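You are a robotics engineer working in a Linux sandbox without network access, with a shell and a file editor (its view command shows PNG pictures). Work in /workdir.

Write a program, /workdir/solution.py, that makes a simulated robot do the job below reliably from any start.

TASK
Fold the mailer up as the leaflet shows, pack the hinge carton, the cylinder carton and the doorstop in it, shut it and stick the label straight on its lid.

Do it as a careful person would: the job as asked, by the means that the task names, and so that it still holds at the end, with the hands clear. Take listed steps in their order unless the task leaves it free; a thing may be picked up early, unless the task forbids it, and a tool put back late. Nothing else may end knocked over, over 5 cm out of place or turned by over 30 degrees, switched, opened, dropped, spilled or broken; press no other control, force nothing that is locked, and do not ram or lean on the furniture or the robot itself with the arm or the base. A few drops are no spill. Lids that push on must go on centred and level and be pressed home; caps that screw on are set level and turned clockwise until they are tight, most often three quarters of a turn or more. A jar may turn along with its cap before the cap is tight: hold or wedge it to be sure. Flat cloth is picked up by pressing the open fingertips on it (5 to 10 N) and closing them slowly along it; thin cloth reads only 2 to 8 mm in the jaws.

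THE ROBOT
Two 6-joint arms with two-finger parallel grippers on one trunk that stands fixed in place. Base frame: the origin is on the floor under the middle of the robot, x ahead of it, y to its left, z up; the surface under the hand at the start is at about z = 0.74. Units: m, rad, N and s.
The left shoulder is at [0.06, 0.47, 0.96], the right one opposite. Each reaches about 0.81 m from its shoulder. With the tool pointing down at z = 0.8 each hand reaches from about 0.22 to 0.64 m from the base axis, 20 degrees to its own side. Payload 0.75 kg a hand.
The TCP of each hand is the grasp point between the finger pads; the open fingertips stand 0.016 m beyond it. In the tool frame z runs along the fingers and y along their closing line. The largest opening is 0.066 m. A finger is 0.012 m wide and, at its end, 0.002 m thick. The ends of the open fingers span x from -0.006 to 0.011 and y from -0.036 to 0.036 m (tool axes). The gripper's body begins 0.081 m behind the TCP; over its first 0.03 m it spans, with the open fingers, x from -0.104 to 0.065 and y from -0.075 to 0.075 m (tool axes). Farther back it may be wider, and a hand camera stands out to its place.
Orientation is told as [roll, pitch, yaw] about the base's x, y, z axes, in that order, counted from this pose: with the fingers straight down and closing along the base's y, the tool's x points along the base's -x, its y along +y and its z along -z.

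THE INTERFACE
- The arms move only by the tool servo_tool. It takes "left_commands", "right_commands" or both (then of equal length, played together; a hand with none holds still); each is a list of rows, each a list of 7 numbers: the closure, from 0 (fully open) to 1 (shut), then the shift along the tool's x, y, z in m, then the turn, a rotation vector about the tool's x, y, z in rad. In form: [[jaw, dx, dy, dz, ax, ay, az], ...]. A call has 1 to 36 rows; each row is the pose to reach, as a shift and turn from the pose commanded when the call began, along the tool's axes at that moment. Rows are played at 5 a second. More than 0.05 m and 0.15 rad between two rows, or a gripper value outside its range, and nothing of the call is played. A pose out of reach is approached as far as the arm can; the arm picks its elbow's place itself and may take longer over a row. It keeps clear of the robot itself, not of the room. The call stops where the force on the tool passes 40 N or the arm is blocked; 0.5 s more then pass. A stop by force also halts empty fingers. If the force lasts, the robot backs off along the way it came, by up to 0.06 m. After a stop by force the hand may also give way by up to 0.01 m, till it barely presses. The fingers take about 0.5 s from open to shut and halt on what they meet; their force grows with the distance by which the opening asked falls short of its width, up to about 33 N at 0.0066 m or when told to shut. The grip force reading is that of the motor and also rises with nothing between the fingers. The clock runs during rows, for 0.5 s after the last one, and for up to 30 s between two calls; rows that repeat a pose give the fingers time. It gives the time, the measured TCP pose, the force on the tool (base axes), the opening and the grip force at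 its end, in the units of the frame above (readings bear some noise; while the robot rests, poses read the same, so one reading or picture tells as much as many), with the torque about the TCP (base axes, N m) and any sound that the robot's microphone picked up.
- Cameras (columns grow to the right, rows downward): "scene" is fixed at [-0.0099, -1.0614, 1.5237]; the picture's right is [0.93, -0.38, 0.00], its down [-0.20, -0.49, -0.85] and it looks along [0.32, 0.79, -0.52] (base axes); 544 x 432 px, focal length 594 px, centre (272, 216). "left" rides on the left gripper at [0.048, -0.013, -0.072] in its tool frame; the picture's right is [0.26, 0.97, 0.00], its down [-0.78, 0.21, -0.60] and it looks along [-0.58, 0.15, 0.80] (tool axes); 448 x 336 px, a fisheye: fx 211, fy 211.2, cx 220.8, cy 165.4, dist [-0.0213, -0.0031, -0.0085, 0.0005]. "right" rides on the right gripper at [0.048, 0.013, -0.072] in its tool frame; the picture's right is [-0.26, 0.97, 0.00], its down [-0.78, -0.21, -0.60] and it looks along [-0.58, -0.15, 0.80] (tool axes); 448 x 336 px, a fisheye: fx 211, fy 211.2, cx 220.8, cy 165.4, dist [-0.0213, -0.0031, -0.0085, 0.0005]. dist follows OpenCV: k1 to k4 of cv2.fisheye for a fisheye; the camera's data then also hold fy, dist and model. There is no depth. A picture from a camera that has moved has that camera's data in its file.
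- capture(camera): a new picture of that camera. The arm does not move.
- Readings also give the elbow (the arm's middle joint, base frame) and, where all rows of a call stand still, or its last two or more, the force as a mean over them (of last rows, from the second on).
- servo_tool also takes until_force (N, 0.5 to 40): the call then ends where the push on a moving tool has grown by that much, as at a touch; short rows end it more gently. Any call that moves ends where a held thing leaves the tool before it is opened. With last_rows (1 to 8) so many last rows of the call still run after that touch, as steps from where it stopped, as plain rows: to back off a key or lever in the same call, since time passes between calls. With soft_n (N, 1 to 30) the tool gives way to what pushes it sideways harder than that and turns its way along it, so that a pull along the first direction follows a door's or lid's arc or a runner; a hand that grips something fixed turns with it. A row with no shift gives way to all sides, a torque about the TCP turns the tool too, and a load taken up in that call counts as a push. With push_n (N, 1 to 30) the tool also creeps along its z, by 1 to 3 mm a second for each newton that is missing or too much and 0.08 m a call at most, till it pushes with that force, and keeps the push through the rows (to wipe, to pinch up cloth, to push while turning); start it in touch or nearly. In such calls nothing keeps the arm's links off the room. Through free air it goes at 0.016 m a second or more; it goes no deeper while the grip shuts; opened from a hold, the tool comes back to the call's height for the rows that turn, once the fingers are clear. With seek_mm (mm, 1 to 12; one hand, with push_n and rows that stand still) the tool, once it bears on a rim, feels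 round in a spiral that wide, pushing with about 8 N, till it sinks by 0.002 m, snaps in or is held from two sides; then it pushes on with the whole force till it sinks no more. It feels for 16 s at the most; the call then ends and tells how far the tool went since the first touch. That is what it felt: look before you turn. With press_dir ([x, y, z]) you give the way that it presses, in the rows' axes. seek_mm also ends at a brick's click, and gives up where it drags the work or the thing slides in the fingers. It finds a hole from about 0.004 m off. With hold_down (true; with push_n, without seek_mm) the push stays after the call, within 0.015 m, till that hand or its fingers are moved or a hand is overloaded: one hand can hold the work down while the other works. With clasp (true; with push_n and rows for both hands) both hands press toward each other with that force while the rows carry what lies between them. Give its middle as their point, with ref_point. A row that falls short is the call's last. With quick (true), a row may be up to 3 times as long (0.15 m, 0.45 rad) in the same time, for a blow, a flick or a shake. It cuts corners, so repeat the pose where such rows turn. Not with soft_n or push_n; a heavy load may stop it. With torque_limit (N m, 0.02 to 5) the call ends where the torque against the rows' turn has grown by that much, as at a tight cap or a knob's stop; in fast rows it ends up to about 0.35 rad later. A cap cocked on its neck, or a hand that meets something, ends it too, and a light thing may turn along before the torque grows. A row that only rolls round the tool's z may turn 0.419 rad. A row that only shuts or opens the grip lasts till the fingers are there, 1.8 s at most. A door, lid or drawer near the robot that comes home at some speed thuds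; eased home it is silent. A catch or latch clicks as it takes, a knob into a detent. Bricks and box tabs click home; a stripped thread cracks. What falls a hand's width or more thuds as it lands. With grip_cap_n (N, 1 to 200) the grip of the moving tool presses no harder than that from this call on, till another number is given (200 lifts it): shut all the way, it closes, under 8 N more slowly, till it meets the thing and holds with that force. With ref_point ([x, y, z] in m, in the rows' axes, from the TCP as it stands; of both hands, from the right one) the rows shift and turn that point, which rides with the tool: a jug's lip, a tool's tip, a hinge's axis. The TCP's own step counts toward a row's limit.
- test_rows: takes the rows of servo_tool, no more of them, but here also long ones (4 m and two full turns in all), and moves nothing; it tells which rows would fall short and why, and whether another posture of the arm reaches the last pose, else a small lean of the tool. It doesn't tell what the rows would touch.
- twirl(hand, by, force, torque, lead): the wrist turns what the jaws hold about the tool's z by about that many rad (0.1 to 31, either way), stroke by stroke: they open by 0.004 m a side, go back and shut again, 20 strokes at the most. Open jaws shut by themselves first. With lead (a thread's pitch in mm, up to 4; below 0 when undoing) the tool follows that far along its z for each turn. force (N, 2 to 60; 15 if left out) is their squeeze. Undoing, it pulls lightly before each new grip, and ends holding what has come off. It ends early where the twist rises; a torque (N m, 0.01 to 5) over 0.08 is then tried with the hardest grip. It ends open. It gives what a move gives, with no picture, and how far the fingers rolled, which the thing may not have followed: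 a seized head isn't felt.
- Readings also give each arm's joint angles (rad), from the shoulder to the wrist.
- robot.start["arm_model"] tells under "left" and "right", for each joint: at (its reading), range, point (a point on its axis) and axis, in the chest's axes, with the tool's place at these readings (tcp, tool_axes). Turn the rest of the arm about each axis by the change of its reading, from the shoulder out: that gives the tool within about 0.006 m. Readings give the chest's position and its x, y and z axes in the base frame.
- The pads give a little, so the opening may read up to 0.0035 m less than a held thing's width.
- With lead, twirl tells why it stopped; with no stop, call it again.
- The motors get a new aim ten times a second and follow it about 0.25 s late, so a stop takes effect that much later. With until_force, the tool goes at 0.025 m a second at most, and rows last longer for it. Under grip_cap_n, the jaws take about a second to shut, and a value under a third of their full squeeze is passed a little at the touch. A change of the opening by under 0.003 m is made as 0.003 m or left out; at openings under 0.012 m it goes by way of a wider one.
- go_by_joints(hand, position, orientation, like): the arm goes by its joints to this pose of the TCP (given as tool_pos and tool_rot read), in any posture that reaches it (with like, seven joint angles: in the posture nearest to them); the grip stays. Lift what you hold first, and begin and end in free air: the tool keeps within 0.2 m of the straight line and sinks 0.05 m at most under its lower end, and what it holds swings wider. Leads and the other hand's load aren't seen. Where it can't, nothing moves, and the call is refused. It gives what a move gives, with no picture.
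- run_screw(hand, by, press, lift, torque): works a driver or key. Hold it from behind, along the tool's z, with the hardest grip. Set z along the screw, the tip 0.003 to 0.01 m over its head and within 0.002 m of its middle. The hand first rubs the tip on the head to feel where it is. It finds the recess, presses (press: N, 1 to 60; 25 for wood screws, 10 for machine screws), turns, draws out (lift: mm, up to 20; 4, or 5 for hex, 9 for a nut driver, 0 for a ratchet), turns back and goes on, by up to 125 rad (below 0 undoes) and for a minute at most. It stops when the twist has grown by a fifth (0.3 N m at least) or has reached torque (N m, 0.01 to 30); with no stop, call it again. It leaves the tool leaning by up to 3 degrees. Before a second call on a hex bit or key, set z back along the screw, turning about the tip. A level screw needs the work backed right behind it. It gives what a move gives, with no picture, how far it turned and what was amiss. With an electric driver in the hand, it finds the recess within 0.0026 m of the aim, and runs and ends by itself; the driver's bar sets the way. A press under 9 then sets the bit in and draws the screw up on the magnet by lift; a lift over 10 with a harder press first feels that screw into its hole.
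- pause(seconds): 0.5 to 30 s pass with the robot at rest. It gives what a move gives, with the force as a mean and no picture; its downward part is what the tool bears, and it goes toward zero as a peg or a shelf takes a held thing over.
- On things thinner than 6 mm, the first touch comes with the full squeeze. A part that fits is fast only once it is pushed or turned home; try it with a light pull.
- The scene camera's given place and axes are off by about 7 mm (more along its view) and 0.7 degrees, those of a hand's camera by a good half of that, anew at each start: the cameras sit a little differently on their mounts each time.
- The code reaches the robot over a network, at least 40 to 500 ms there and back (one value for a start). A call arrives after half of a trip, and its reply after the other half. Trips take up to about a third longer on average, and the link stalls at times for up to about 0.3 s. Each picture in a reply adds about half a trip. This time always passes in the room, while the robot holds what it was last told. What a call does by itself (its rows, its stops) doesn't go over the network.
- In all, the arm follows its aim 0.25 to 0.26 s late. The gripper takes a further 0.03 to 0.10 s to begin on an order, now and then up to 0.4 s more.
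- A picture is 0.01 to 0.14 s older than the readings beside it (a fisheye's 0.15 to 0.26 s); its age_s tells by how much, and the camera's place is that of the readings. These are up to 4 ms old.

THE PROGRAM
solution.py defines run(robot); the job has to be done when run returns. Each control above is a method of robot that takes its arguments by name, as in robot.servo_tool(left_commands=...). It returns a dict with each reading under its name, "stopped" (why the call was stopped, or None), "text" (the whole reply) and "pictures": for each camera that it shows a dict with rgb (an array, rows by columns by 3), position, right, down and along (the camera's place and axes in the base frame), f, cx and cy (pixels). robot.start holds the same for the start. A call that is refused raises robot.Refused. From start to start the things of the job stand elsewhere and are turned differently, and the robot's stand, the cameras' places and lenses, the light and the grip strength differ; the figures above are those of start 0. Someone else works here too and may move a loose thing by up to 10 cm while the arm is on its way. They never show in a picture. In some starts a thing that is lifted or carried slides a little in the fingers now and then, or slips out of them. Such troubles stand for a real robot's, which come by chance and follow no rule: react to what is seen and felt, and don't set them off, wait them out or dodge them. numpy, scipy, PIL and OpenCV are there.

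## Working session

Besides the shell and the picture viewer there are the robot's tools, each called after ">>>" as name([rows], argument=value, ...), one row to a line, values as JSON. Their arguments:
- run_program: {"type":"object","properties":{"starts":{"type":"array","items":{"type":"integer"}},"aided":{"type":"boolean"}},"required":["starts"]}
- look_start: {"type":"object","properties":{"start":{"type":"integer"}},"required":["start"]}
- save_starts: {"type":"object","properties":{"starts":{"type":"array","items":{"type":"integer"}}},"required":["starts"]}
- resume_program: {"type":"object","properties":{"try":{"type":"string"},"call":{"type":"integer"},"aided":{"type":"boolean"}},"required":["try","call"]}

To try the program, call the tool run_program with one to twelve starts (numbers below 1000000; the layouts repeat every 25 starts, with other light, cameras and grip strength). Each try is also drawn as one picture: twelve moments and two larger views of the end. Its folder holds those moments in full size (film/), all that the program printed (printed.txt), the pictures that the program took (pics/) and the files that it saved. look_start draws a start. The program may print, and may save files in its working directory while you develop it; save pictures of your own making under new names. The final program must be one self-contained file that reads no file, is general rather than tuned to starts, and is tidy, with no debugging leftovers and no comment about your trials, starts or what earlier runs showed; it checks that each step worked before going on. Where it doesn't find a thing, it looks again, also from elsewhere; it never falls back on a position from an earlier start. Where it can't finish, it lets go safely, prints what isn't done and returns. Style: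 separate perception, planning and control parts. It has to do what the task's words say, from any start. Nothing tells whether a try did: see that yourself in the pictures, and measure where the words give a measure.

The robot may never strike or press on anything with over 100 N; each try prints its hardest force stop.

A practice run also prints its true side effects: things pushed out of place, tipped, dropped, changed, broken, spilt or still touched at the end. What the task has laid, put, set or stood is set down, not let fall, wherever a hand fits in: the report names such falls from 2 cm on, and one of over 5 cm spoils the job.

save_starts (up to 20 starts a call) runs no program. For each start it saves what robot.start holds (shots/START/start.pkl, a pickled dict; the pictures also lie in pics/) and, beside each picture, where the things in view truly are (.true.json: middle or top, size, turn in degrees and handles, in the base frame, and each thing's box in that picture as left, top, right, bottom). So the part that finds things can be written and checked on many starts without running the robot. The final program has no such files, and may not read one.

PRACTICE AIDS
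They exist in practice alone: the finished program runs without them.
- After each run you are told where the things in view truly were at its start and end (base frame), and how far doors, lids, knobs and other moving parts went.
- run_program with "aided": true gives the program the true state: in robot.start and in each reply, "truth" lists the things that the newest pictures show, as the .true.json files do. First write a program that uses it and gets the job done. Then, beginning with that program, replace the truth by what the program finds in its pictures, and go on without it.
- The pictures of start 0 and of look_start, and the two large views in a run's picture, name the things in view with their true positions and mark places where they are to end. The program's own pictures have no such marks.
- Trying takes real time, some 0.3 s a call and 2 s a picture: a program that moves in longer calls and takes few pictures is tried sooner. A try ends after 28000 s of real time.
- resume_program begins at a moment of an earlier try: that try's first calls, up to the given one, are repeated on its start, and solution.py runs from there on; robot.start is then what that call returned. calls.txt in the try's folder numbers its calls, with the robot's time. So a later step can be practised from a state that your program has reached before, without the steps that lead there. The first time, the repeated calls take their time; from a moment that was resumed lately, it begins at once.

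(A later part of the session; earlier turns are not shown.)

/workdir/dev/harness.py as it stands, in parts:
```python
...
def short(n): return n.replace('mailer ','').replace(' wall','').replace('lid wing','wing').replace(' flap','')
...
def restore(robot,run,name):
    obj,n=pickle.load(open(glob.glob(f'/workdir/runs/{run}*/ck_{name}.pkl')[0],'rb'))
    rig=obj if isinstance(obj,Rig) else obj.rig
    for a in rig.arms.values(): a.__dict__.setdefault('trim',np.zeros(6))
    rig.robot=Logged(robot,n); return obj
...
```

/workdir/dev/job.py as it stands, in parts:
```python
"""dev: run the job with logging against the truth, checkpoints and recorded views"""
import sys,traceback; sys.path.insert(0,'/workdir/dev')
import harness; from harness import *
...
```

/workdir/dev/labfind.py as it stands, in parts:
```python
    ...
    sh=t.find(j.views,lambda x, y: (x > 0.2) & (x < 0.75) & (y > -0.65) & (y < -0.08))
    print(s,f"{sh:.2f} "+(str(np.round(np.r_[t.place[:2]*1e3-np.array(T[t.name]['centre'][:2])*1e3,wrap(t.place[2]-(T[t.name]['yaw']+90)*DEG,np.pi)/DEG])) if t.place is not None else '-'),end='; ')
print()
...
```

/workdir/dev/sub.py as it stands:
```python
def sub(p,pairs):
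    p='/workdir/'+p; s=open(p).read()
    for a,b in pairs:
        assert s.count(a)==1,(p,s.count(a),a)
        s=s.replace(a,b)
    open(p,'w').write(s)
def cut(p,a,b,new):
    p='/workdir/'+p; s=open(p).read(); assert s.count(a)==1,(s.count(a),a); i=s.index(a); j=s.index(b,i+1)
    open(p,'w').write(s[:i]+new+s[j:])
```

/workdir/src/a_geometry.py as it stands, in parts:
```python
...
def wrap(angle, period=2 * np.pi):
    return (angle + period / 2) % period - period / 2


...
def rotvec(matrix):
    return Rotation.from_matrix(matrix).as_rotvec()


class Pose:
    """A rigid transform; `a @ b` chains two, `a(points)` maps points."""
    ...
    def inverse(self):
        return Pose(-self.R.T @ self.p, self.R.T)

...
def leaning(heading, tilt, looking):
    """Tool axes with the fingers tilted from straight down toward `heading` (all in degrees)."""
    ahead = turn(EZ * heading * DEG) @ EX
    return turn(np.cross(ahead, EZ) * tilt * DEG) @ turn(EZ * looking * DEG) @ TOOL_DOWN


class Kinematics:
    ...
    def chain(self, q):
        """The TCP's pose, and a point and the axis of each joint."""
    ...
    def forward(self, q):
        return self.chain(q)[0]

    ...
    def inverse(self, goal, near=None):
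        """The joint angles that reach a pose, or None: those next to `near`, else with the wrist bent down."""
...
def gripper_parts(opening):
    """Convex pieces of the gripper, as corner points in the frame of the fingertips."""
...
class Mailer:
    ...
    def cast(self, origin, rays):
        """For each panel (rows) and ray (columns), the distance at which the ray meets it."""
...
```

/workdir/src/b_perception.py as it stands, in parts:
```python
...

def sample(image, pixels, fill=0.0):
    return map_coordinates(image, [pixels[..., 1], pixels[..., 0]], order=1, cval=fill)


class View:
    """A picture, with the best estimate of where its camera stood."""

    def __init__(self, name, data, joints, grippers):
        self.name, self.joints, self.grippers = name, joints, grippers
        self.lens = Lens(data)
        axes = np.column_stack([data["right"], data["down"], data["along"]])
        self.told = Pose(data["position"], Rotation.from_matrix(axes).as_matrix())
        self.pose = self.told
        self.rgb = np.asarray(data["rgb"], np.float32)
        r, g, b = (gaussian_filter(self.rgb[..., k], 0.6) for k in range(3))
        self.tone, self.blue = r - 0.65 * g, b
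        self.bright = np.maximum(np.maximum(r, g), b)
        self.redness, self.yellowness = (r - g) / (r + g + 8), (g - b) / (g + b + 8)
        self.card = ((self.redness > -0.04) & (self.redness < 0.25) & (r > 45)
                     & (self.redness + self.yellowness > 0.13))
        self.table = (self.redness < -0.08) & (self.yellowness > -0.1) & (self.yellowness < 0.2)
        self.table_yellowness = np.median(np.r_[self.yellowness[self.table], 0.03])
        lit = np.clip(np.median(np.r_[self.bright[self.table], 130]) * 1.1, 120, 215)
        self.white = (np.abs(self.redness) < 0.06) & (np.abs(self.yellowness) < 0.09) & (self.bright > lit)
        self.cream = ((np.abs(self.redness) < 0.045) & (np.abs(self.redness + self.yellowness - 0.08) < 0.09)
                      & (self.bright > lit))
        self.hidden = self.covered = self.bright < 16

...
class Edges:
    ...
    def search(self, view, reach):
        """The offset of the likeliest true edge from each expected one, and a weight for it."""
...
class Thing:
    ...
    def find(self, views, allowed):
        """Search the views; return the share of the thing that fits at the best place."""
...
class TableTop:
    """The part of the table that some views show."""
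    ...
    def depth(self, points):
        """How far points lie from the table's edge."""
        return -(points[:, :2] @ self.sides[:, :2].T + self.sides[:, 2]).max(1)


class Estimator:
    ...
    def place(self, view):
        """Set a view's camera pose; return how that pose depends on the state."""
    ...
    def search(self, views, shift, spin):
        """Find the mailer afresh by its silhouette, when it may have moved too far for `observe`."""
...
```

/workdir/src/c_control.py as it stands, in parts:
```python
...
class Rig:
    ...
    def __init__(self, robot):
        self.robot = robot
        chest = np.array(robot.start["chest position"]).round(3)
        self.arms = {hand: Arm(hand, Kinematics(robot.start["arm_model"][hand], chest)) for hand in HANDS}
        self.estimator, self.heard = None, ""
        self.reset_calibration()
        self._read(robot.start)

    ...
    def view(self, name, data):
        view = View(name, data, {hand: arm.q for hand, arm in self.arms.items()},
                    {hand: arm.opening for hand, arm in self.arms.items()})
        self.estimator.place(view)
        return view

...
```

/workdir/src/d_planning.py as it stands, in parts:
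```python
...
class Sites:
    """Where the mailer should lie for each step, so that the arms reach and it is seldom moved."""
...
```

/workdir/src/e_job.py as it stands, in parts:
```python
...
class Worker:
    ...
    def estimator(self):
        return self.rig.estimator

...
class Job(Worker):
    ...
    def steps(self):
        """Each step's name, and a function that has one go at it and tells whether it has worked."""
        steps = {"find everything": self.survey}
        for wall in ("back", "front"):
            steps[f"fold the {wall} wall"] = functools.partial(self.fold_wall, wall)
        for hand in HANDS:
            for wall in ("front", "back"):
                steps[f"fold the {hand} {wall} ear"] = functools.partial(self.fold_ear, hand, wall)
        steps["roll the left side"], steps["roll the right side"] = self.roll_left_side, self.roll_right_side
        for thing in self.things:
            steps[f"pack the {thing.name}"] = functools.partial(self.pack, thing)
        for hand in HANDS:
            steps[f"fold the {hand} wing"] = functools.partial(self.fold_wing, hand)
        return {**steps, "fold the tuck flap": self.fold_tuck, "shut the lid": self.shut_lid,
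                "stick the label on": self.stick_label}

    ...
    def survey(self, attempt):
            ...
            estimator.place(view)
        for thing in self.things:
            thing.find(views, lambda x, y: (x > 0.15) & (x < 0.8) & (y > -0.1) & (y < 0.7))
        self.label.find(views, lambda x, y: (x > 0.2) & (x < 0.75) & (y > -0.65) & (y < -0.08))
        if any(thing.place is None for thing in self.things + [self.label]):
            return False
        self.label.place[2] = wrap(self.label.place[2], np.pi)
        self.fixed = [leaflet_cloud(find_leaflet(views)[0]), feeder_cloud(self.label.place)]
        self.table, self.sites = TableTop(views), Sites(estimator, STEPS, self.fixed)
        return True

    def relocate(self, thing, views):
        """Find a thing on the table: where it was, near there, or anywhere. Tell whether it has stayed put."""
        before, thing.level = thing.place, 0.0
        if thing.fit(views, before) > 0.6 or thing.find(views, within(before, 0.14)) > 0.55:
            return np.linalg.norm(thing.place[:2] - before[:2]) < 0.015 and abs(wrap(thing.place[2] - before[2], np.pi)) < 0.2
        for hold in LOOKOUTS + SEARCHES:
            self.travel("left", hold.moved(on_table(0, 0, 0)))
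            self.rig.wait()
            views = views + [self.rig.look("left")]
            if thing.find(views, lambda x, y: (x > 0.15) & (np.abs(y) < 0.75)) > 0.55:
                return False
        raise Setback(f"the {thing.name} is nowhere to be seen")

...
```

View /tmp/o.png

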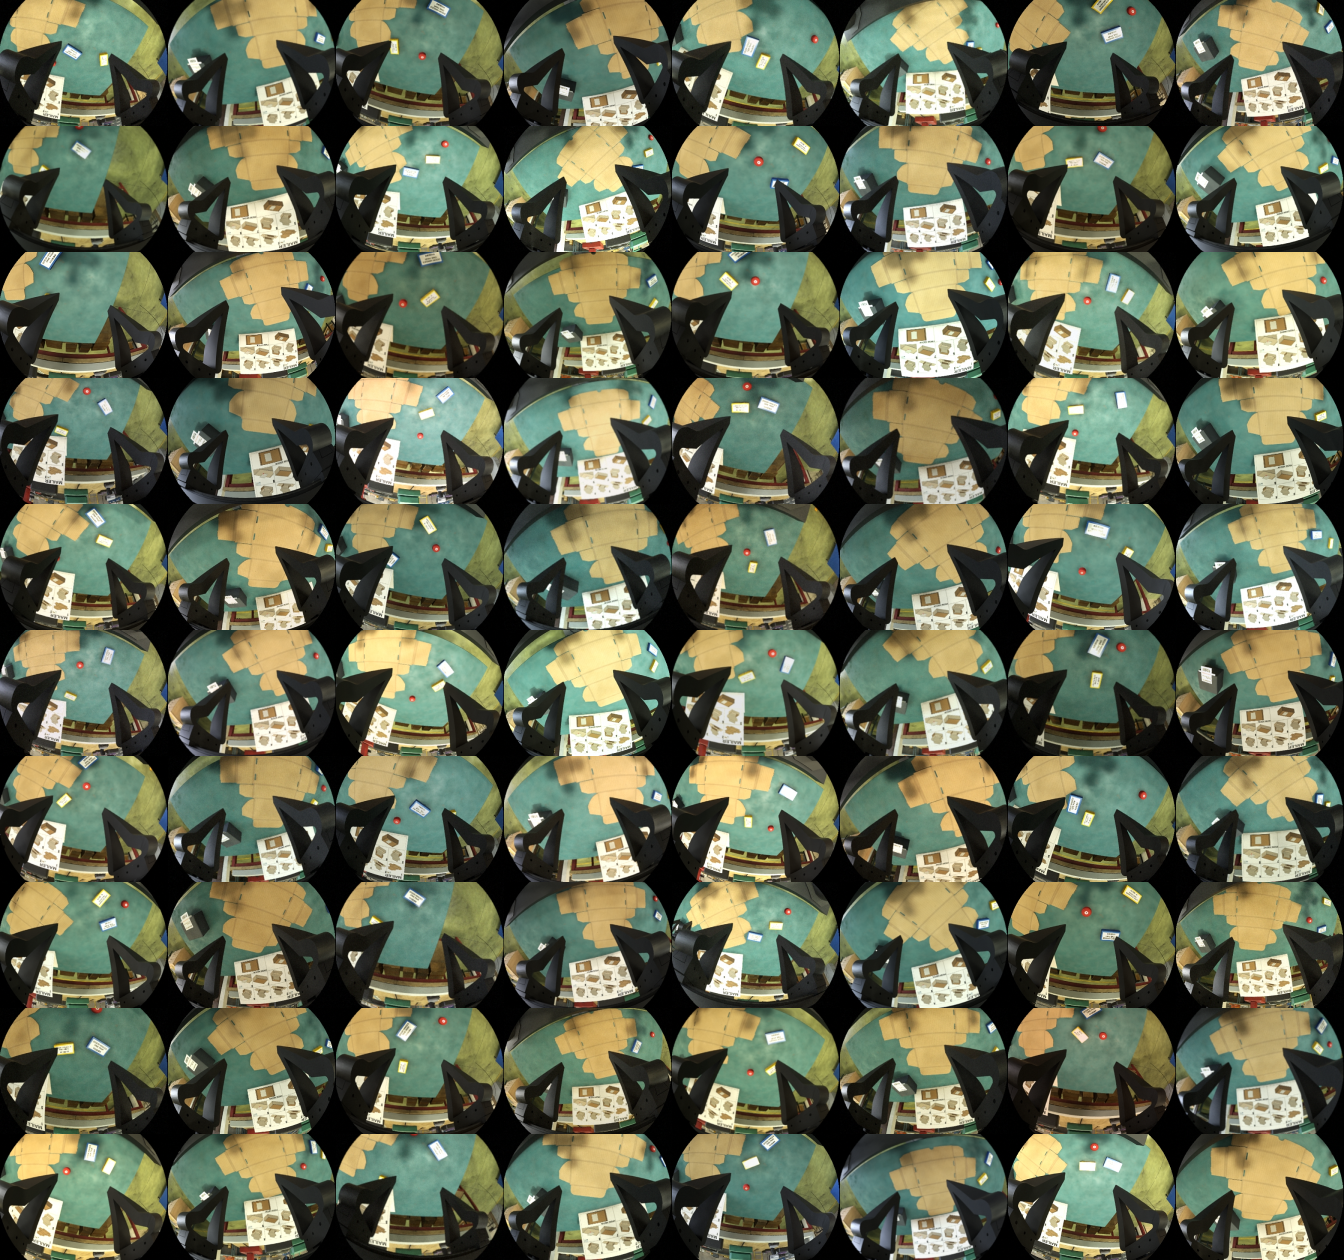

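```bash
cd /workdir; cat > dev/colours.py <<'E'
import glob,cv2,numpy as np
np.set_printoptions(precision=3,suppress=True,linewidth=170)
from scipy.ndimage import gaussian_filter
def stats(f):
    im=cv2.GaussianBlur(cv2.imread(f)[...,::-1].astype(np.float32),(0,0),1.5)
    r,g,b=np.moveaxis(im,-1,0); red=(r-g)/(r+g+8); yel=(g-b)/(g+b+8); br=im.max(2)
    table=(red<-.06)&(yel>-.15)&(yel<.2)&(g>50)
    T=np.median(im[table],0); tr,ty=np.median(red[table]),np.median(yel[table])
    card=(red>tr+.15)&(red<tr+.45)&(yel-ty>.09)&(r>T[1])&(br<250); card[200:]=0
    white=(im.min(2)>T[1]*1.1)&(np.abs(red)<.12)&(np.abs(yel)<.12)&(yel<ty+.06)
    C=np.median(im[card],0) if card.sum()>100 else np.full(3,np.nan); W=np.median(im[white],0) if white.sum()>100 else np.full(3,np.nan)
    return T,C,W
if __name__=='__main__':
  fs=[f for s in sorted(glob.glob('shots/*'))+sorted(glob.glob('runs/075*')) for f in glob.glob(s+'/pics/000_*t.png')]
  S=np.array([stats(f) for f in fs]); L=np.log(S); ch=np.stack([L[...,0]-L[...,1],L[...,2]-L[...,1],L[...,1]],-1)
  for k,n in enumerate(['table','card','white']):
    print(n,'mean',np.nanmean(ch[:,k],0),'sd',np.nanstd(ch[:,k],0),'min',np.nanmin(ch[:,k],0),'max',np.nanmax(ch[:,k],0))
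  for k in (1,2):
    ok=np.isfinite(ch[:,k]).all(1)
    for j in range(3):
        A=np.c_[ch[ok,0],np.ones(ok.sum())]; c=np.linalg.lstsq(A,ch[ok,k,j],rcond=None)[0]; e=ch[ok,k,j]-A@c
        print(k,j,c,'res',e.std().round(3),np.abs(e).max().round(3),'plain',(ch[ok,k,j]-ch[ok,0,j]).std().round(3))
  for f,c in zip(fs,ch):
    if '111' in f or '238' in f or '209' in f: print(f,c.ravel())
  for run in ('111','105'):
   for f in sorted(glob.glob(f'runs/075_start{run}/pics/*right.png'))[:50:5]:
    T,C,W=stats(f); print(f[-14:],T,C,W,np.log(T/T[1])[[0,2]])
E
python3 dev/colours.py
```

```text
table mean [-0.359 -0.139  4.922] sd [0.037 0.041 0.142] min [-0.487 -0.234  4.458] max [-0.231 -0.036  5.24 ]
card mean [ 0.147 -0.467  5.16 ] sd [0.039 0.056 0.122] min [ 0.002 -0.614  4.675] max [ 0.264 -0.329  5.396]
white mean [ 0.007 -0.091  5.416] sd [0.024 0.041 0.078] min [-0.146 -0.189  5.149] max [ 0.115 -0.003  5.533]
1 0 [ 0.657 -0.093 -0.134  1.032] res 0.024 0.15 plain 0.033
1 1 [-0.004  1.12   0.128 -0.941] res 0.023 0.116 plain 0.03
1 2 [-0.518 -0.204  0.804  0.988] res 0.05 0.157 plain 0.061
2 0 [ 0.514  0.01  -0.049  0.434] res 0.014 0.084 plain 0.025
2 1 [-0.069  0.57   0.108 -0.568] res 0.028 0.071 plain 0.035
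2 2 [-0.317 -0.162  0.464  2.998] res 0.044 0.173 plain 0.09
shots/209/pics/000_left.png [-0.303 -0.234  4.704  0.215 -0.614  4.884  0.061 -0.189  5.278]
shots/209/pics/000_right.png [-0.367 -0.199  4.81   0.153 -0.548  5.097 -0.002 -0.142  5.412]
shots/238/pics/000_left.png [-0.385 -0.105  4.836  0.135 -0.43   5.045 -0.017 -0.069  5.31 ]
shots/238/pics/000_right.png [-0.385 -0.075  4.706  0.137 -0.408  5.058  0.007 -0.029  5.316]
runs/075_start111/pics/000_left.png [-0.316 -0.158  4.937  0.177 -0.475  5.142  0.024 -0.097  5.421]
runs/075_start111/pics/000_right.png [-0.487 -0.036  4.988  0.008 -0.385  5.143 -0.146 -0.003  5.481]
/000_right.png [ 90.075 146.653 141.478] [172.654 171.302 116.535] [207.469 240.015 239.351] [-0.487 -0.036]
/017_right.png [ 75.213 127.665 124.347] [166.14  167.662 117.98 ] [189.941 219.909 216.381] [-0.529 -0.026]
/037_right.png [ 74.768 126.22  124.308] [160.358 161.278 111.634] [193.772 225.485 223.97 ] [-0.524 -0.015]
/056_right.png [ 76.724 128.24  125.624] [173.003 174.933 123.57 ] [190.695 224.379 225.03 ] [-0.514 -0.021]
/074_right.png [ 81.651 126.876 123.534] [132.294 119.815  75.325] [191.217 221.454 218.074] [-0.441 -0.027]
/000_right.png [ 99.689 155.4   143.284] [217.024 204.131 143.406] [231.61  241.614 230.978] [-0.444 -0.081]
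/018_right.png [ 81.875 125.483 115.256] [214.69  201.641 139.742] [228.086 236.643 222.563] [-0.427 -0.085]
/119_right.png [ 92.124 142.98  132.696] [204.16  192.049 133.3  ] [223.653 235.03  236.94 ] [-0.44  -0.075]
/203_right.png [ 90.022 142.65  130.97 ] [199.738 187.446 128.624] [208.158 219.708 204.051] [-0.46  -0.085]
/250_right.png [ 88.378 140.102 128.709] [195.07  181.993 125.118] [205.164 216.38  201.136] [-0.461 -0.085]
/293_right.png [ 87.901 135.899 125.9  ] [204.08  191.397 130.736] [232.293 240.685 235.695] [-0.436 -0.076]
/366_right.png [ 86.671 133.565 121.731] [192.14  179.472 120.629] [213.946 224.016 212.121] [-0.432 -0.093]
/503_right.png [ 87.708 136.62  125.13 ] [151.405 140.386 101.516] [214.902 225.    215.28 ] [-0.443 -0.088]
/552_right.png [ 95.666 148.497 136.417] [212.2   193.086 124.646] [226.862 237.933 224.678] [-0.44  -0.085]
```

```bash
cd /workdir; python3 - <<'E'
import sys; sys.path.insert(0,'dev')
from sub import *
sub('src/b_perception.py',[
('''class View:
    """A picture, with the best estimate of where its camera stood."""

    def __init__(self, name, data, joints, grippers):
''','''def colour_gains(rgb):
    """Factors for red, green and blue that rid a camera of its colour cast, from a picture with much table in it."""
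    pixels = cv2.GaussianBlur(np.asarray(rgb, np.float32), (0, 0), 1.5).reshape(-1, 3)
    shares = pixels / (pixels[:, 1:2] + 1)
    table = (pixels[:, 1] > 50) & (np.abs(shares - TABLE_COLOUR) < 0.19).all(1)
    gains = TABLE_COLOUR / np.median(np.vstack([shares[table], TABLE_COLOUR]), 0)
    return gains / gains.min()


class View:
    """A picture, with the best estimate of where its camera stood."""

    def __init__(self, name, data, joints, grippers, gains=1.0):
'''),
('''        self.rgb = np.asarray(data["rgb"], np.float32)
''','''        self.rgb = (np.asarray(data["rgb"]) * gains).clip(0, 255).astype(np.float32)
'''),
('''def sample(image, pixels, fill=0.0):''','''TABLE_COLOUR = np.array([0.69, 1.0, 0.88])      # the table's red, green and blue in neutral light


def sample(image, pixels, fill=0.0):'''),
])
sub('src/c_control.py',[
('''        self.estimator, self.heard = None, ""
''','''        self.gains = {name: colour_gains(data["rgb"]) for name, data in robot.start["pictures"].items()}
        self.estimator, self.heard = None, ""
'''),
('''                    {hand: arm.opening for hand, arm in self.arms.items()})
''','''                    {hand: arm.opening for hand, arm in self.arms.items()}, self.gains[name])
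''')])
E
cat runs/075_start111/pics/002_left.json | head -c 600; ls runs/075_start111 runs/075_start111/pics/*true* | head -30; head -5 runs/075_start111/calls.txt
```

```text
{"position": [0.3269, 0.3267, 1.0574], "right": [-0.2543, 0.9671, 0.0029], "down": [0.7787, 0.203, 0.5937], "along": [0.5736, 0.1532, -0.8048], "f": 211.0, "cx": 220.8, "cy": 165.4, "fy": 211.2, "dist": [-0.0213, -0.0031, -0.0085, 0.0005], "model": "fisheye", "age_s": 0.212}runs/075_start111:
calls.txt
ck_0.pkl
ck_0a.pkl
ck_0b.pkl
ck_end.pkl
film
film.png
log.txt
pics
printed.txt
solution.py
1 3.1 s servo_tool
2 3.4 s capture
3 3.7 s capture
4 6.6 s servo_tool
5 6.9 s capturels: cannot access 'runs/075_start111/pics/*true*': No such file or directory
```

```bash
cd /workdir; cat > dev/replay.py <<'E'
"""dev: rebuild the survey's views of a run from its pictures"""
import sys,json; sys.path.insert(0,'/workdir/dev')
from job import *
import job as J
J.log=lambda *a,**k:None
def pic(f):
    d=json.load(open(f[:-4]+'.json')); d['rgb']=cv2.imread(f)[...,::-1]; return d
def told(d): return Pose(d['position'],Rotation.from_matrix(np.column_stack([d['right'],d['down'],d['along']])).as_matrix())
def truth(s):
    T={}
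    for f in glob.glob(f'/workdir/shots/{200+s%25}/pics/*.true.json'):
        t=json.load(open(f))
        for x in (t['things'] if isinstance(t,dict) else t): T[short(x['name'])]=x
    return T
def load(run,balance=True,cast=None):
    D=f'/workdir/runs/{run}'; j0=pickle.load(open(D+'/ck_0.pkl','rb'))[0]
    job=pickle.load(open(next(f for f in (D+'/ck_0a.pkl',D+'/ck_1.pkl') if os.path.exists(f)),'rb'))[0]
    P={n:[pic(f) for f in sorted(glob.glob(D+f'/pics/*_{n}.png'))[:8]] for n in ('scene','left','right')}
    if cast:
        for n in P:
            for d in P[n]: d['rgb']=(d['rgb']*cast[n]).clip(0,255)
    Q={}
    for h in HANDS:
        K=j0.rig.arms[h].kinematics; q=j0.rig.arms[h].q; M=K.forward(q).inverse()@told(P[h][0])
        Q[h]=[K.inverse(told(d)@M.inverse()) for d in P[h]]
    views=[]
    for k in range(8):
        for n in (('scene',) if k==0 else ())+HANDS:
            v=View(n,P[n][k],{h:Q[h][k] for h in HANDS},dict(left=.066,right=.066),colour_gains(P[n][0]['rgb']) if balance else 1.0)
            job.estimator.place(v); views.append(v)
    return job,views
if __name__=='__main__':
  for run in sys.argv[1:] or sorted(os.path.basename(d) for d in glob.glob('/workdir/runs/07[45]*')):
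    job,views=load(run); T=truth(int(run.split('start')[1])); out=[]; top=TableTop(views)
    for t in job.things+[job.label]:
        t.place=None
        sh=t.find(views,(lambda x,y:(x>.2)&(x<.75)&(y>-.65)&(y<-.08)) if t.name=='label' else top.holds)
        out.append(f"{sh:.2f}"+(str(np.round(np.r_[t.place[:2]*1e3-np.array(T[t.name]['centre'][:2])*1e3,wrap(t.place[2]-(T[t.name]['yaw']+90*(t.name=='label'))*DEG,np.pi)/DEG*(not t.round)]).astype(int)) if t.place is not None and t.name in T else '-'))
    print(run,*out,flush=True)
E
python3 - <<'E'
import sys; sys.path.insert(0,'/workdir/dev')
from sub import *
sub('/workdir/src/b_perception.py',[
('''        return -(points[:, :2] @ self.sides[:, :2].T + self.sides[:, 2]).max(1)
''','''        return -(points[..., :2] @ self.sides[:, :2].T + self.sides[:, 2]).max(-1)

    def holds(self, x, y):
        """Whether places are on the table, and ahead of the robot."""
        return (self.depth(np.stack(np.broadcast_arrays(x, y), -1)) > 0.02) & (x > 0.15)
''')])
E
cd /tmp; time python3 /workdir/dev/replay.py
```

```text
Traceback (most recent call last):
  File "<stdin>", line 3, in <module>
  File "/workdir/dev/sub.py", line 2, in sub
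    p='/workdir/'+p; s=open(p).read()
                       ~~~~^^^
FileNotFoundError: [Errno 2] No such file or directory: '/workdir//workdir/src/b_perception.py'
Traceback (most recent call last):
  File "/workdir/dev/replay.py", line 37, in <module>
    sh=t.find(views,(lambda x,y:(x>.2)&(x<.75)&(y>-.65)&(y<-.08)) if t.name=='label' else top.holds)
                                                                                          ^^^^^^^^^
AttributeError: 'TableTop' object has no attribute 'holds'

real	0m1.167s
user	0m1.178s
sys	0m0.149s
```

```bash
cd /workdir; python3 - <<'E'
import sys; sys.path.insert(0,'/workdir/dev')
from sub import *
sub('src/b_perception.py',[
('''        return -(points[:, :2] @ self.sides[:, :2].T + self.sides[:, 2]).max(1)
''','''        return -(points[..., :2] @ self.sides[:, :2].T + self.sides[:, 2]).max(-1)

    def holds(self, x, y):
        """Whether places are on the table, and ahead of the robot."""
        return (self.depth(np.stack(np.broadcast_arrays(x, y), -1)) > 0.02) & (x > 0.15)
''')])
E
cd /tmp; time python3 /workdir/dev/replay.py
```

```text
074_start1 0.91[ 2 -5 -1] 0.85[ 2 -7 -1] 0.85[ 5 -6  0] 0.88[-5 -5  1]
074_start14 0.82[ 0 -3  1] 0.89[ 1 -4  0] 0.90[ 2 -2  0] 0.77[7 2 0]
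074_start17 0.88[ 3 -1  0] 0.88[3 0 0] 0.90[4 1 0] 0.75[ 1 -3  0]
074_start18 0.91[-4  5 -1] 0.82[-4  3  5] 0.92[-2  7  0] 0.90[-1  4 -1]
074_start2 0.93[ 6 -8 -1] 0.81[ 6 -9  1] 0.88[ 8 -5  0] 0.93[-2 -6  0]
074_start20 0.96[1 1 0] 0.88[ 2 -1 -1] 0.92[ 3 -2  0] 0.83[ 0  0 -1]
074_start22 0.95[ 0 -3  0] 0.92[ 1 -2  0] 0.92[ 0 -3  0] 0.68[-1 -2  0]
074_start23 0.91[ 6 -3  0] 0.83[ 6 -4 -1] 0.90[8 0 0] 0.90[-2  0  0]Traceback (most recent call last):
  File "/workdir/dev/replay.py", line 34, in <module>
    job,views=load(run); T=truth(int(run.split('start')[1])); out=[]; top=TableTop(views)
              ~~~~^^^^^
  File "/workdir/dev/replay.py", line 30, in load
    job.estimator.place(v); views.append(v)
    ~~~~~~~~~~~~~~~~~~~^^^
  File "/workdir/src/b_perception.py", line 489, in place
    view.hide_grippers({hand: self.tip(hand, view.joints[hand]) for hand in HANDS})
                              ~~~~~~~~^^^^^^^^^^^^^^^^^^^^^^^^^
  File "/workdir/src/b_perception.py", line 455, in tip
    return self.tool(hand, q) @ Pose(TIP)
           ~~~~~~~~~^^^^^^^^^
  File "/workdir/src/b_perception.py", line 452, in tool
    return self.kinematics[hand].forward(q + e[:6]).shifted(e[6:9]) @ Pose(e[9:12])
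                                         ~~^~~~~~~
TypeError: unsupported operand type(s) for +: 'NoneType' and 'float'

real	0m33.164s
user	0m31.970s
sys	0m0.631s
```

```bash
cd /workdir; sed -i 's/Q\[h\]=\[K.inverse(told(d)@M.inverse()) for d in P\[h\]\]/Q[h]=[K.postures(t.p,t.R) for t in (told(d)@M.inverse() for d in P[h])]/' dev/replay.py; cd /tmp; time python3 /workdir/dev/replay.py 074_start4 074_start9 $(cd /workdir/runs; ls -d 075*)
```

```text
074_start4 0.92[-3 -4  0] 0.85[-4 -2 -1] 0.74[-3  2  0] 0.93[-3 -1 -1]
074_start9 0.94[ 4 -5  0] 0.86[ 5 -5 -1] 0.83[ 4 -7  0] 0.88[ 0 -6  0]
075_start103 0.93[ 3 -2  0] 0.77[ 5 -1 -3] 0.62[ 3 -9  0] 0.92[ 4 -1 -1]
075_start105 0.79[-4  2  1] 0.91[-4  2  1] 0.91[-5  2  0] 0.86[1 4 0]
075_start106 0.95[10 -5  1] 0.91[ 9 -3  0] 0.91[ 9 -4  0] 0.94[ 8 -3 -1]
075_start107 0.93[-1  4  0] 0.84[-2  3  1] 0.93[-1  4  0] 0.92[3 6 0]
075_start108 0.91[ 0  2 -1] 0.83[-2  3 -1] 0.89[-2  6  0] 0.87[-1  6  0]
075_start111 0.89[1 1 0] 0.93[0 1 0] 0.91[4 0 0] 0.92[9 2 0]
075_start112 0.95[-2  3  2] 0.77[-3  2  0] 0.91[-1  2  0] 0.87[2 2 0]
075_start114 0.92[ 0 -3  0] 0.91[ 2 -3  1] 0.88[ 1 -2  0] 0.81[5 3 1]
075_start115 0.90[ 2  0 -1] 0.91[ 3 -1 -1] 0.84[ 4 -3  0] 0.77[-1  2 -1]
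075_start116 0.88[ 1 -3 -1] 0.91[ 3 -4  1] 0.87[ 3 -5  0] 0.89[ 1 -1 -1]
075_start119 0.94[ 4 -4 -1] 0.89[ 6 -7  0] 0.82[ 5 -8  0] 0.88[ 0 -1 -2]
075_start124 0.95[-2 -2  0] 0.84[-4  3  0] 0.92[-1  1  0] 0.71[6 4 1]
real	0m56.552s
user	0m55.175s
sys	0m0.817s
```

```bash
cd /workdir; python3 - <<'E'
import sys; sys.path.insert(0,'/workdir/dev')
from sub import *
sub('src/e_job.py',[
('''        for thing in self.things:
            thing.find(views, lambda x, y: (x > 0.15) & (x < 0.8) & (y > -0.1) & (y < 0.7))
''','''        self.table = TableTop(views)
        for thing in self.things:
            thing.find(views, lambda x, y: self.table.holds(x, y) & (x < 0.7) & (y > -0.1))
'''),
('''        self.table, self.sites = TableTop(views), Sites(estimator, STEPS, self.fixed)
''','''        self.sites = Sites(estimator, STEPS, self.fixed)
'''),
('''            if thing.find(views, lambda x, y: (x > 0.15) & (np.abs(y) < 0.75)) > 0.55:''','''            if thing.find(views, self.table.holds) > 0.55:''')])
E
grep -n -B3 -A3 "body" runs/075_start119/log.txt | cut -c1-330 | head -24; grep -n -B3 -A2 "body" runs/075_start103/log.txt | cut -c1-330| head -14; grep -rl "robot's body" runs/*/log.txt runs/*/printed.txt
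```

```text
111-    felt left -0.6
112-    203 hold_down:387<fold_ear:434 l at[ -0. 200.   3.] off[0. 0. 6.] o65.9 Fz17
113-  [204] fold_ear:435<attempt:180 r 0.80 [363.  56.  -3.] d[ 2. -2. -0.] f=52 b=47 lid=-2 LfE=87/82 LbE=83
114:  [206] right hand out of reach, approached as far as the arm can: row 3 (row 3: the arm would meet the robot's body; short by 0.006 m and 0.0 rad)
115-    206 fold_ear:440<attempt:180 r at[-105. -150.   17.] off[0. 0. 0.] o0.0 Fz4
116-Setback: out of reach.
117-    207 let_go:81<fold_ear:439 l at[ -0. 200.   3.] off[-0.  0.  6.] o65.9 Fz20
--
126-    felt left -0.5
127-    222 hold_down:387<fold_ear:434 l at[ -1. 201.   2.] off[-0.  1.  5.] o65.9 Fz16
128-  [223] fold_ear:435<attempt:180 r 0.76 [363.  55.  -3.] d[ 2. -2. -0.] f=52 b=47 LfE=87/82 LbE=82
129:  [225] right hand out of reach, approached as far as the arm can: row 2 (row 2: the arm would meet the robot's body; short by 0.008 m and 0.0 rad)
130-    225 fold_ear:440<attempt:180 r at[-108. -162.   20.] off[0. 0. 0.] o0.0 Fz4
131-Setback: out of reach.
132-    226 let_go:81<fold_ear:439 l at[  1. 199.   3.] off[1. 0. 5.] o65.9 Fz16
--
139-    felt left 0.2
140-    241 hold_down:387<fold_ear:434 l at[  0. 201.   3.] off[0. 1. 6.] o65.9 Fz18
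141-  [242] fold_ear:435<attempt:180 r 0.79 [364.  54.  -3.] d[ 3. -2. -0.] f=52 b=47 LfE=86/82 LbE=82
142:  [244] right hand out of reach, approached as far as the arm can: row 3 (row 3: the arm would meet the robot's body; short by 0.017 m and 0.0 rad)
143-    244 fold_ear:440<attempt:180 r at[-108. -157.   20.] off[0. 0. 0.] o0.0 Fz5
144-Setback: out of reach.
145-    245 let_go:81<fold_ear:439 l at[  2. 199.   3.] off[ 1. -0.  6.] o65.9 Fz15
260-  [507] shut_lid:612<attempt:180 lr 0.77 0.80 [375.  -7.  -2.] d[ 3. -3. -1.] lid=97/91 tuck=80/88! Lw=89 Rw=89
261-== 16 stick the label on call 507 t=970 real 963
262-  fit label 0.93 [ 320. -481.   -5.] d[2. 1. 0.] z0.815 t0
263:  [512] right hand out of reach, approached as far as the arm can: row 1 (row 1: the arm would meet the robot's body; short by 0.018 m and 0.017 rad)
264-    512 take_label:638<stick_label:688 r at[ -88. -471.  128.] off[0. 0. 0.] o45.0 Fz-4
265-Setback, trying to stick the label on: out of reach.
--
268-  [518] find_label_on_lid:680<stick_label:685 lr 0.82 0.80 [374.  -6.  -1.] d[ 2. -2. -0.]
269-  label -0.48 [  8.5 -26.8  -6.3] true ([0.318, -0.482, 0.815], -95.0, 0) ([0.372, -0.004, 0.741], -91.0)
270-    519 idle right moved [2. 2. 1.] Fz1
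271:  [520] right hand out of reach, approached as far as the arm can: row 10 (row 10: the arm would meet the robot's body; short by 0.008 m and 0.035 rad)
272-    520 take_label:628<stick_label:688 r at[ -91. -466.  130.] off[0. 0. 0.] o45.0 Fz-4
273-Setback, trying to stick the label on: out of reach.
--
runs/075_start103/log.txt
runs/075_start119/log.txt
runs/008_start21/printed.txt
runs/009_start21/printed.txt
runs/021_start21/printed.txt
runs/028_start21/printed.txt
runs/052_start21/printed.txt
runs/062_start21/printed.txt
```

```bash
cd /workdir; cat > solution.py <<'E'
import sys; sys.path.insert(0,'/workdir/dev')
from job import *
def run(robot):
    rig=Rig(robot); rng=np.random.default_rng(1); out=[]
    for hand in ('right',)*5+('left',):
      K=rig.arms[hand].kinematics; q0=rig.arms[hand].q; P0=K.forward(q0)
      for n in range(100):
        def draw_():
            while True:
                p=np.array([rng.uniform(.17,.36),SIDE[hand]*rng.uniform(-.05,.62),rng.uniform(.76,.93)])
                R=leaning(rng.uniform(-180,180),rng.uniform(0,70),rng.uniform(-180,180)); q=K.inverse(Pose(p,R))
                if q is not None and q[4]>.25: return q
        qs=[q0]; dist=0; ang=0
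        while len(qs)<37:
            g=draw_(); m=max(3,int(np.abs(g-qs[-1]).max()/.3)); qs+=list(np.linspace(qs[-1],g,m+1)[1:])
        qs=qs[:37]; Ps=[K.forward(q) for q in qs]; G=np.cumsum([a.gap(b) for a,b in zip(Ps,Ps[1:])],0); k=int(((G[:,0]<3.9)&(G[:,1]<12)).sum())
        jaw=float(rng.choice([0,1]))
        rows=[[jaw,*(m:=P0.inverse()@P).p.tolist(),*rotvec(m.R).tolist()] for P in Ps[1:k+1]]
        try: r=robot.test_rows(**{hand+'_commands':rows})
        except robot.Refused as e: out.append((hand,None,str(e),jaw)); continue
        out.append((hand,np.array(qs[1:k+1]),r['text'],jaw))
    pickle.dump((out,{h:rig.arms[h].kinematics for h in HANDS}),open('probe.pkl','wb'))
    print(out[0][2][:1500])
E
```

```text
(no output)
```

>>> run_program(starts=[3])

```text
start 3: the program ran to its end; ended at 99 s after 600 calls; force stops 0; side effects: none; picture: runs/078_start3/film.png
truly, at the start (base frame, m): mailer middle [0.36, -0.127, 0.741], turned -123.0 degrees; hinge carton middle [0.413, 0.267, 0.749], turned -54.0 degrees; mailer inside top [0.363, -0.129, 0.743], turned -123.0 degrees; cylinder carton middle [0.3, 0.192, 0.75], turned -23.0 degrees; doorstop middle [0.287, 0.314, 0.75], turned -109.0 degrees; label middle [0.318, -0.482, 0.815], turned -95.0 degrees; mailer front wall middle [0.282, -0.077, 0.741], turned to 0.0 degrees (shut 90.0, open 0.0); mailer right outer wall middle [0.286, -0.241, 0.741], turned to 0.0 degrees (shut 90.0, open 0.0); mailer right front ear middle [0.214, -0.184, 0.741], turned to -0.0 degrees (shut 90.0, open 0.0); mailer back wall middle [0.438, -0.178, 0.741], turned to -0.0 degrees (shut 90.0, open 0.0); mailer right wall top middle [0.267, -0.27, 0.741], turned to 0.0 degrees (shut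 90.0, open 0.0); mailer right back ear middle [0.367, -0.284, 0.741], turned to 0.0 degrees (shut 90.0, open 0.0); mailer right inner wall middle [0.249, -0.299, 0.741], turned to 0.0 degrees (shut 90.0, open 0.0); mailer left front ear middle [0.352, 0.029, 0.741], turned to -0.0 degrees (shut 90.0, open 0.0); mailer left outer wall middle [0.433, -0.014, 0.741], turned to 0.0 degrees (shut 90.0, open 0.0); mailer left back ear middle [0.506, -0.07, 0.741], turned to 0.0 degrees (shut 90.0, open 0.0)
truly, at the end (base frame, m): mailer middle [0.36, -0.127, 0.741], turned -123.0 degrees; hinge carton middle [0.413, 0.267, 0.749], turned -54.0 degrees; mailer inside top [0.363, -0.129, 0.743], turned -123.0 degrees; cylinder carton middle [0.3, 0.192, 0.75], turned -23.0 degrees; doorstop middle [0.287, 0.314, 0.75], turned -109.0 degrees; label middle [0.318, -0.482, 0.815], turned -95.0 degrees; mailer front wall middle [0.282, -0.077, 0.741], turned to 0.0 degrees (shut 90.0, open 0.0); mailer right outer wall middle [0.286, -0.241, 0.741], turned to 0.0 degrees (shut 90.0, open 0.0); mailer right front ear middle [0.214, -0.184, 0.741], turned to -0.0 degrees (shut 90.0, open 0.0); mailer back wall middle [0.438, -0.178, 0.741], turned to -0.0 degrees (shut 90.0, open 0.0); mailer right wall top middle [0.267, -0.27, 0.741], turned to 0.0 degrees (shut 90.0, open 0.0); mailer right back ear middle [0.367, -0.284, 0.741], turned to 0.0 degrees (shut 90.0, open 0.0); mailer right inner wall middle [0.249, -0.299, 0.741], turned to 0.0 degrees (shut 90.0, open 0.0); mailer left front ear middle [0.352, 0.029, 0.741], turned to -0.0 degrees (shut 90.0, open 0.0); mailer left outer wall middle [0.433, -0.014, 0.741], turned to 0.0 degrees (shut 90.0, open 0.0); mailer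 left back ear middle [0.506, -0.07, 0.741], turned to 0.0 degrees (shut 90.0, open 0.0)
truly, parts that move: mailer front wall turns from 90 (shut) to 0 (open) degrees: 0 at the start, 0 to 0 on the way, 0 at the end; mailer right outer wall turns from 90 (shut) to 0 (open) degrees: 0 at the start, 0 to 0 on the way, 0 at the end; mailer right front ear turns from 90 (shut) to 0 (open) degrees: -0 at the start, -0 to -0 on the way, -0 at the end; mailer back wall turns from 90 (shut) to 0 (open) degrees: -0 at the start, -0 to -0 on the way, -0 at the end; mailer right wall top turns from 90 (shut) to 0 (open) degrees: 0 at the start, 0 to 0 on the way, 0 at the end; mailer right back ear turns from 90 (shut) to 0 (open) degrees: 0 at the start, 0 to 0 on the way, 0 at the end; mailer right inner wall turns from 90 (shut) to 0 (open) degrees: 0 at the start, 0 to 0 on the way, 0 at the end; mailer left front ear turns from 90 (shut) to 0 (open) degrees: -0 at the start, -0 to -0 on the way, -0 at the end
right hand would fall short: row 28, 29, 30 (row 28: the arm would meet the robot's body; short by 0.032 m and 0.192 rad; another posture of the arm reaches the last pose)
```

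```bash
cd /workdir; cat > dev/body.py <<'E'
import sys; sys.path.insert(0,'/workdir/dev')
from job import *
out,KS=pickle.load(open('/workdir/runs/078_start3/probe.pkl','rb'))
D=[]
for hand,qs,text,jaw in out:
    if qs is None: continue
    m=re.search(r'fall short: row ([\d, ]+)(.*?)\(row (\d+): ([^;]*); short by ([\d.]+) m',text)
    if not m: D+=[(hand,q,0,jaw,0) for q in qs]; continue
    first=int(m.group(3))
    D+=[(hand,q,0,jaw,0) for q in qs[:first-1]]
    if 'body' in m.group(4): D.append((hand,qs[first-1],1,jaw,float(m.group(5))))
if __name__=='__main__':
  print(collections.Counter(re.sub(r'[\d.]+','',re.sub(r'row [\d, ]+','',o[2]))[:150] for o in out).most_common(12))
  print(len(D),sum(d[2] for d in D))
  np.set_printoptions(precision=0,suppress=True)
  for hand,q,bad,jaw,s in sorted([d for d in D if d[2]],key=lambda d:d[4])[:30]:
    P,pts,_=KS[hand].chain(q); c=(P@Pose(TIP))(np.vstack(gripper_parts(.066*(1-jaw))))
    k=np.maximum(c[:,0]-.175,c[:,2]-.86).argmin()
    print(hand[0],s,jaw,'tcp',P.p*1e3,'wrist',pts[4]*1e3,'elbow',pts[2]*1e3,'corner',k,c[k]*1e3)
E
cd /tmp; python3 /workdir/dev/body.py
```

```text
[("right hand would fall short: (: the arm would meet the robot's body; short by  m and  rad; another posture of the arm reaches the last pose)", 227), ('right hand would fall short: (: joint  at its end ( is at the shoulder); short by  m and  rad; another posture of the arm reaches the last pose)', 111), ('every row is in reach', 93), ("left hand would fall short: (: the arm would meet the robot's body; short by  m and  rad; another posture of the arm reaches the last pose)", 43), ("right hand would fall short: (: the arm would meet the robot's body; short by  m and  rad; no clear posture reaches the last pose from here; it does w", 30), ("right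 hand would fall short: (: the arm would meet the robot's body; short by  m and  rad; no clear posture reaches the last pose from here)", 27), ('left hand would fall short: (: joint  at its end ( is at the shoulder); short by  m and  rad; another posture of the arm reaches the last pose)', 23), ('right hand would fall short: (: joint  at its end ( is at the shoulder); short by  m and  rad; no clear posture reaches the last pose from here)', 13), ('right hand would fall short: (: joint  at its end ( is at the shoulder); short by  m and  rad; no clear posture reaches the last pose from here; it do', 10), ("left hand would fall short: (: the arm would meet the robot's body; short by  m and  rad; no clear posture reaches the last pose from here)", 8), ("left hand would fall short: (: the arm would meet the robot's body; short by  m and  rad; no clear posture reaches the last pose from here; it does wi", 7), ('left hand would fall short: (: joint  at its end ( is at the shoulder); short by  m and  rad; no clear posture reaches the last pose from here)', 3)]
9757 342
r 0.001 0.0 tcp [ 280. -304.  782.] wrist [ 180. -154.  868.] elbow [ 145. -247. 1151.] corner 47 [ 153. -246.  794.]
r 0.001 1.0 tcp [ 198. -255.  848.] wrist [ 199. -399.  987.] elbow [  95. -452. 1263.] corner 44 [ 143. -348.  850.]
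l 0.001 0.0 tcp [211. 543. 857.] wrist [ 161.  532. 1050.] elbow [ -32.  413. 1246.] corner 3 [181. 552. 833.]
r 0.002 0.0 tcp [ 204. -346.  852.] wrist [ 214. -257. 1031.] elbow [  99. -415. 1258.] corner 3 [ 167. -349.  837.]
r 0.003 1.0 tcp [219. -80. 784.] wrist [261. -51. 978.] elbow [ 159. -264. 1163.] corner 68 [173. -34. 852.]
r 0.003 1.0 tcp [ 194. -438.  861.] wrist [ 217. -319. 1020.] elbow [  90. -441. 1263.] corner 23 [ 183. -443.  847.]
r 0.003 1.0 tcp [ 241. -426.  827.] wrist [ 200. -364. 1012.] elbow [  71. -461. 1266.] corner 58 [ 171. -318.  860.]
r 0.003 0.0 tcp [ 202. -132.  829.] wrist [ 292. -211.  988.] elbow [ 166. -351. 1221.] corner 23 [ 163. -127.  833.]
r 0.003 0.0 tcp [ 211. -299.  823.] wrist [ 177. -194.  989.] elbow [ 111. -350. 1237.] corner 56 [ 146. -183.  831.]
r 0.003 1.0 tcp [ 213. -472.  857.] wrist [ 245. -313.  974.] elbow [ 146. -397. 1244.] corner 42 [ 182. -370.  842.]
r 0.003 1.0 tcp [ 253. -321.  820.] wrist [ 178. -181.  942.] elbow [ 127. -306. 1209.] corner 47 [ 145. -234.  838.]
r 0.003 0.0 tcp [ 247. -460.  825.] wrist [ 230. -600.  967.] elbow [ 145. -535. 1247.] corner 56 [ 158. -560.  828.]
r 0.003 1.0 tcp [ 212. -226.  810.] wrist [ 341. -122.  922.] elbow [ 214. -279. 1143.] corner 44 [ 194. -141.  875.]
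l 0.003 1.0 tcp [245. 432. 847.] wrist [176. 322. 998.] elbow [  88.  434. 1262.] corner 40 [156. 372. 852.]
r 0.004 0.0 tcp [ 167. -206.  865.] wrist [ 220. -320. 1020.] elbow [  91. -441. 1263.] corner 22 [ 168. -223.  832.]
r 0.004 1.0 tcp [204. -72. 834.] wrist [ 189.    7. 1017.] elbow [ 120. -247. 1160.] corner 27 [175. -58. 858.]
r 0.004 0.0 tcp [ 303. -508.  762.] wrist [ 258. -417.  934.] elbow [ 202. -432. 1228.] corner 59 [ 175. -433.  836.]
r 0.004 0.0 tcp [181. -97. 826.] wrist [ 229.  -34. 1010.] elbow [ 139. -267. 1175.] corner 25 [168. -36. 842.]
r 0.004 1.0 tcp [ 241. -325.  785.] wrist [ 211. -316.  982.] elbow [ 121. -407. 1253.] corner 42 [ 152. -297.  839.]
r 0.004 0.0 tcp [ 239. -112.  842.] wrist [ 104. -141.  986.] elbow [  80. -320. 1226.] corner 42 [ 132. -123.  834.]
r 0.004 1.0 tcp [233. -88. 820.] wrist [ 287. -257.  912.] elbow [ 206. -333. 1191.] corner 58 [ 151. -181.  869.]
r 0.004 0.0 tcp [197.  10. 796.] wrist [268.  69. 973.] elbow [ 164. -200. 1058.] corner 11 [171.  77. 843.]
r 0.004 0.0 tcp [ 229. -275.  851.] wrist [  86. -244.  987.] elbow [  70. -382. 1253.] corner 46 [ 126. -248.  836.]
r 0.004 1.0 tcp [ 173. -427.  899.] wrist [ 220. -516. 1072.] elbow [  -7. -451. 1258.] corner 23 [ 166. -429.  882.]
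r 0.004 0.0 tcp [ 172. -122.  827.] wrist [352. -91. 908.] elbow [ 220. -262. 1117.] corner 0 [ 144. -108.  845.]
r 0.004 1.0 tcp [ 162. -513.  950.] wrist [  42. -600. 1085.] elbow [  77. -345. 1239.] corner 40 [  85. -588.  935.]
r 0.004 1.0 tcp [ 247. -567.  774.] wrist [ 224. -422.  909.] elbow [ 230. -420. 1209.] corner 47 [ 156. -473.  823.]
l 0.004 0.0 tcp [213. 557. 827.] wrist [ 258.  488. 1009.] elbow [  99.  474. 1263.] corner 7 [176. 512. 851.]
l 0.004 0.0 tcp [236. 416. 757.] wrist [253. 348. 944.] elbow [ 180.  394. 1231.] corner 44 [159. 386. 826.]
r 0.005 1.0 tcp [ 186. -263.  821.] wrist [ 316. -189.  953.] elbow [ 194. -323. 1192.] corner 21 [ 176. -267.  809.]
```

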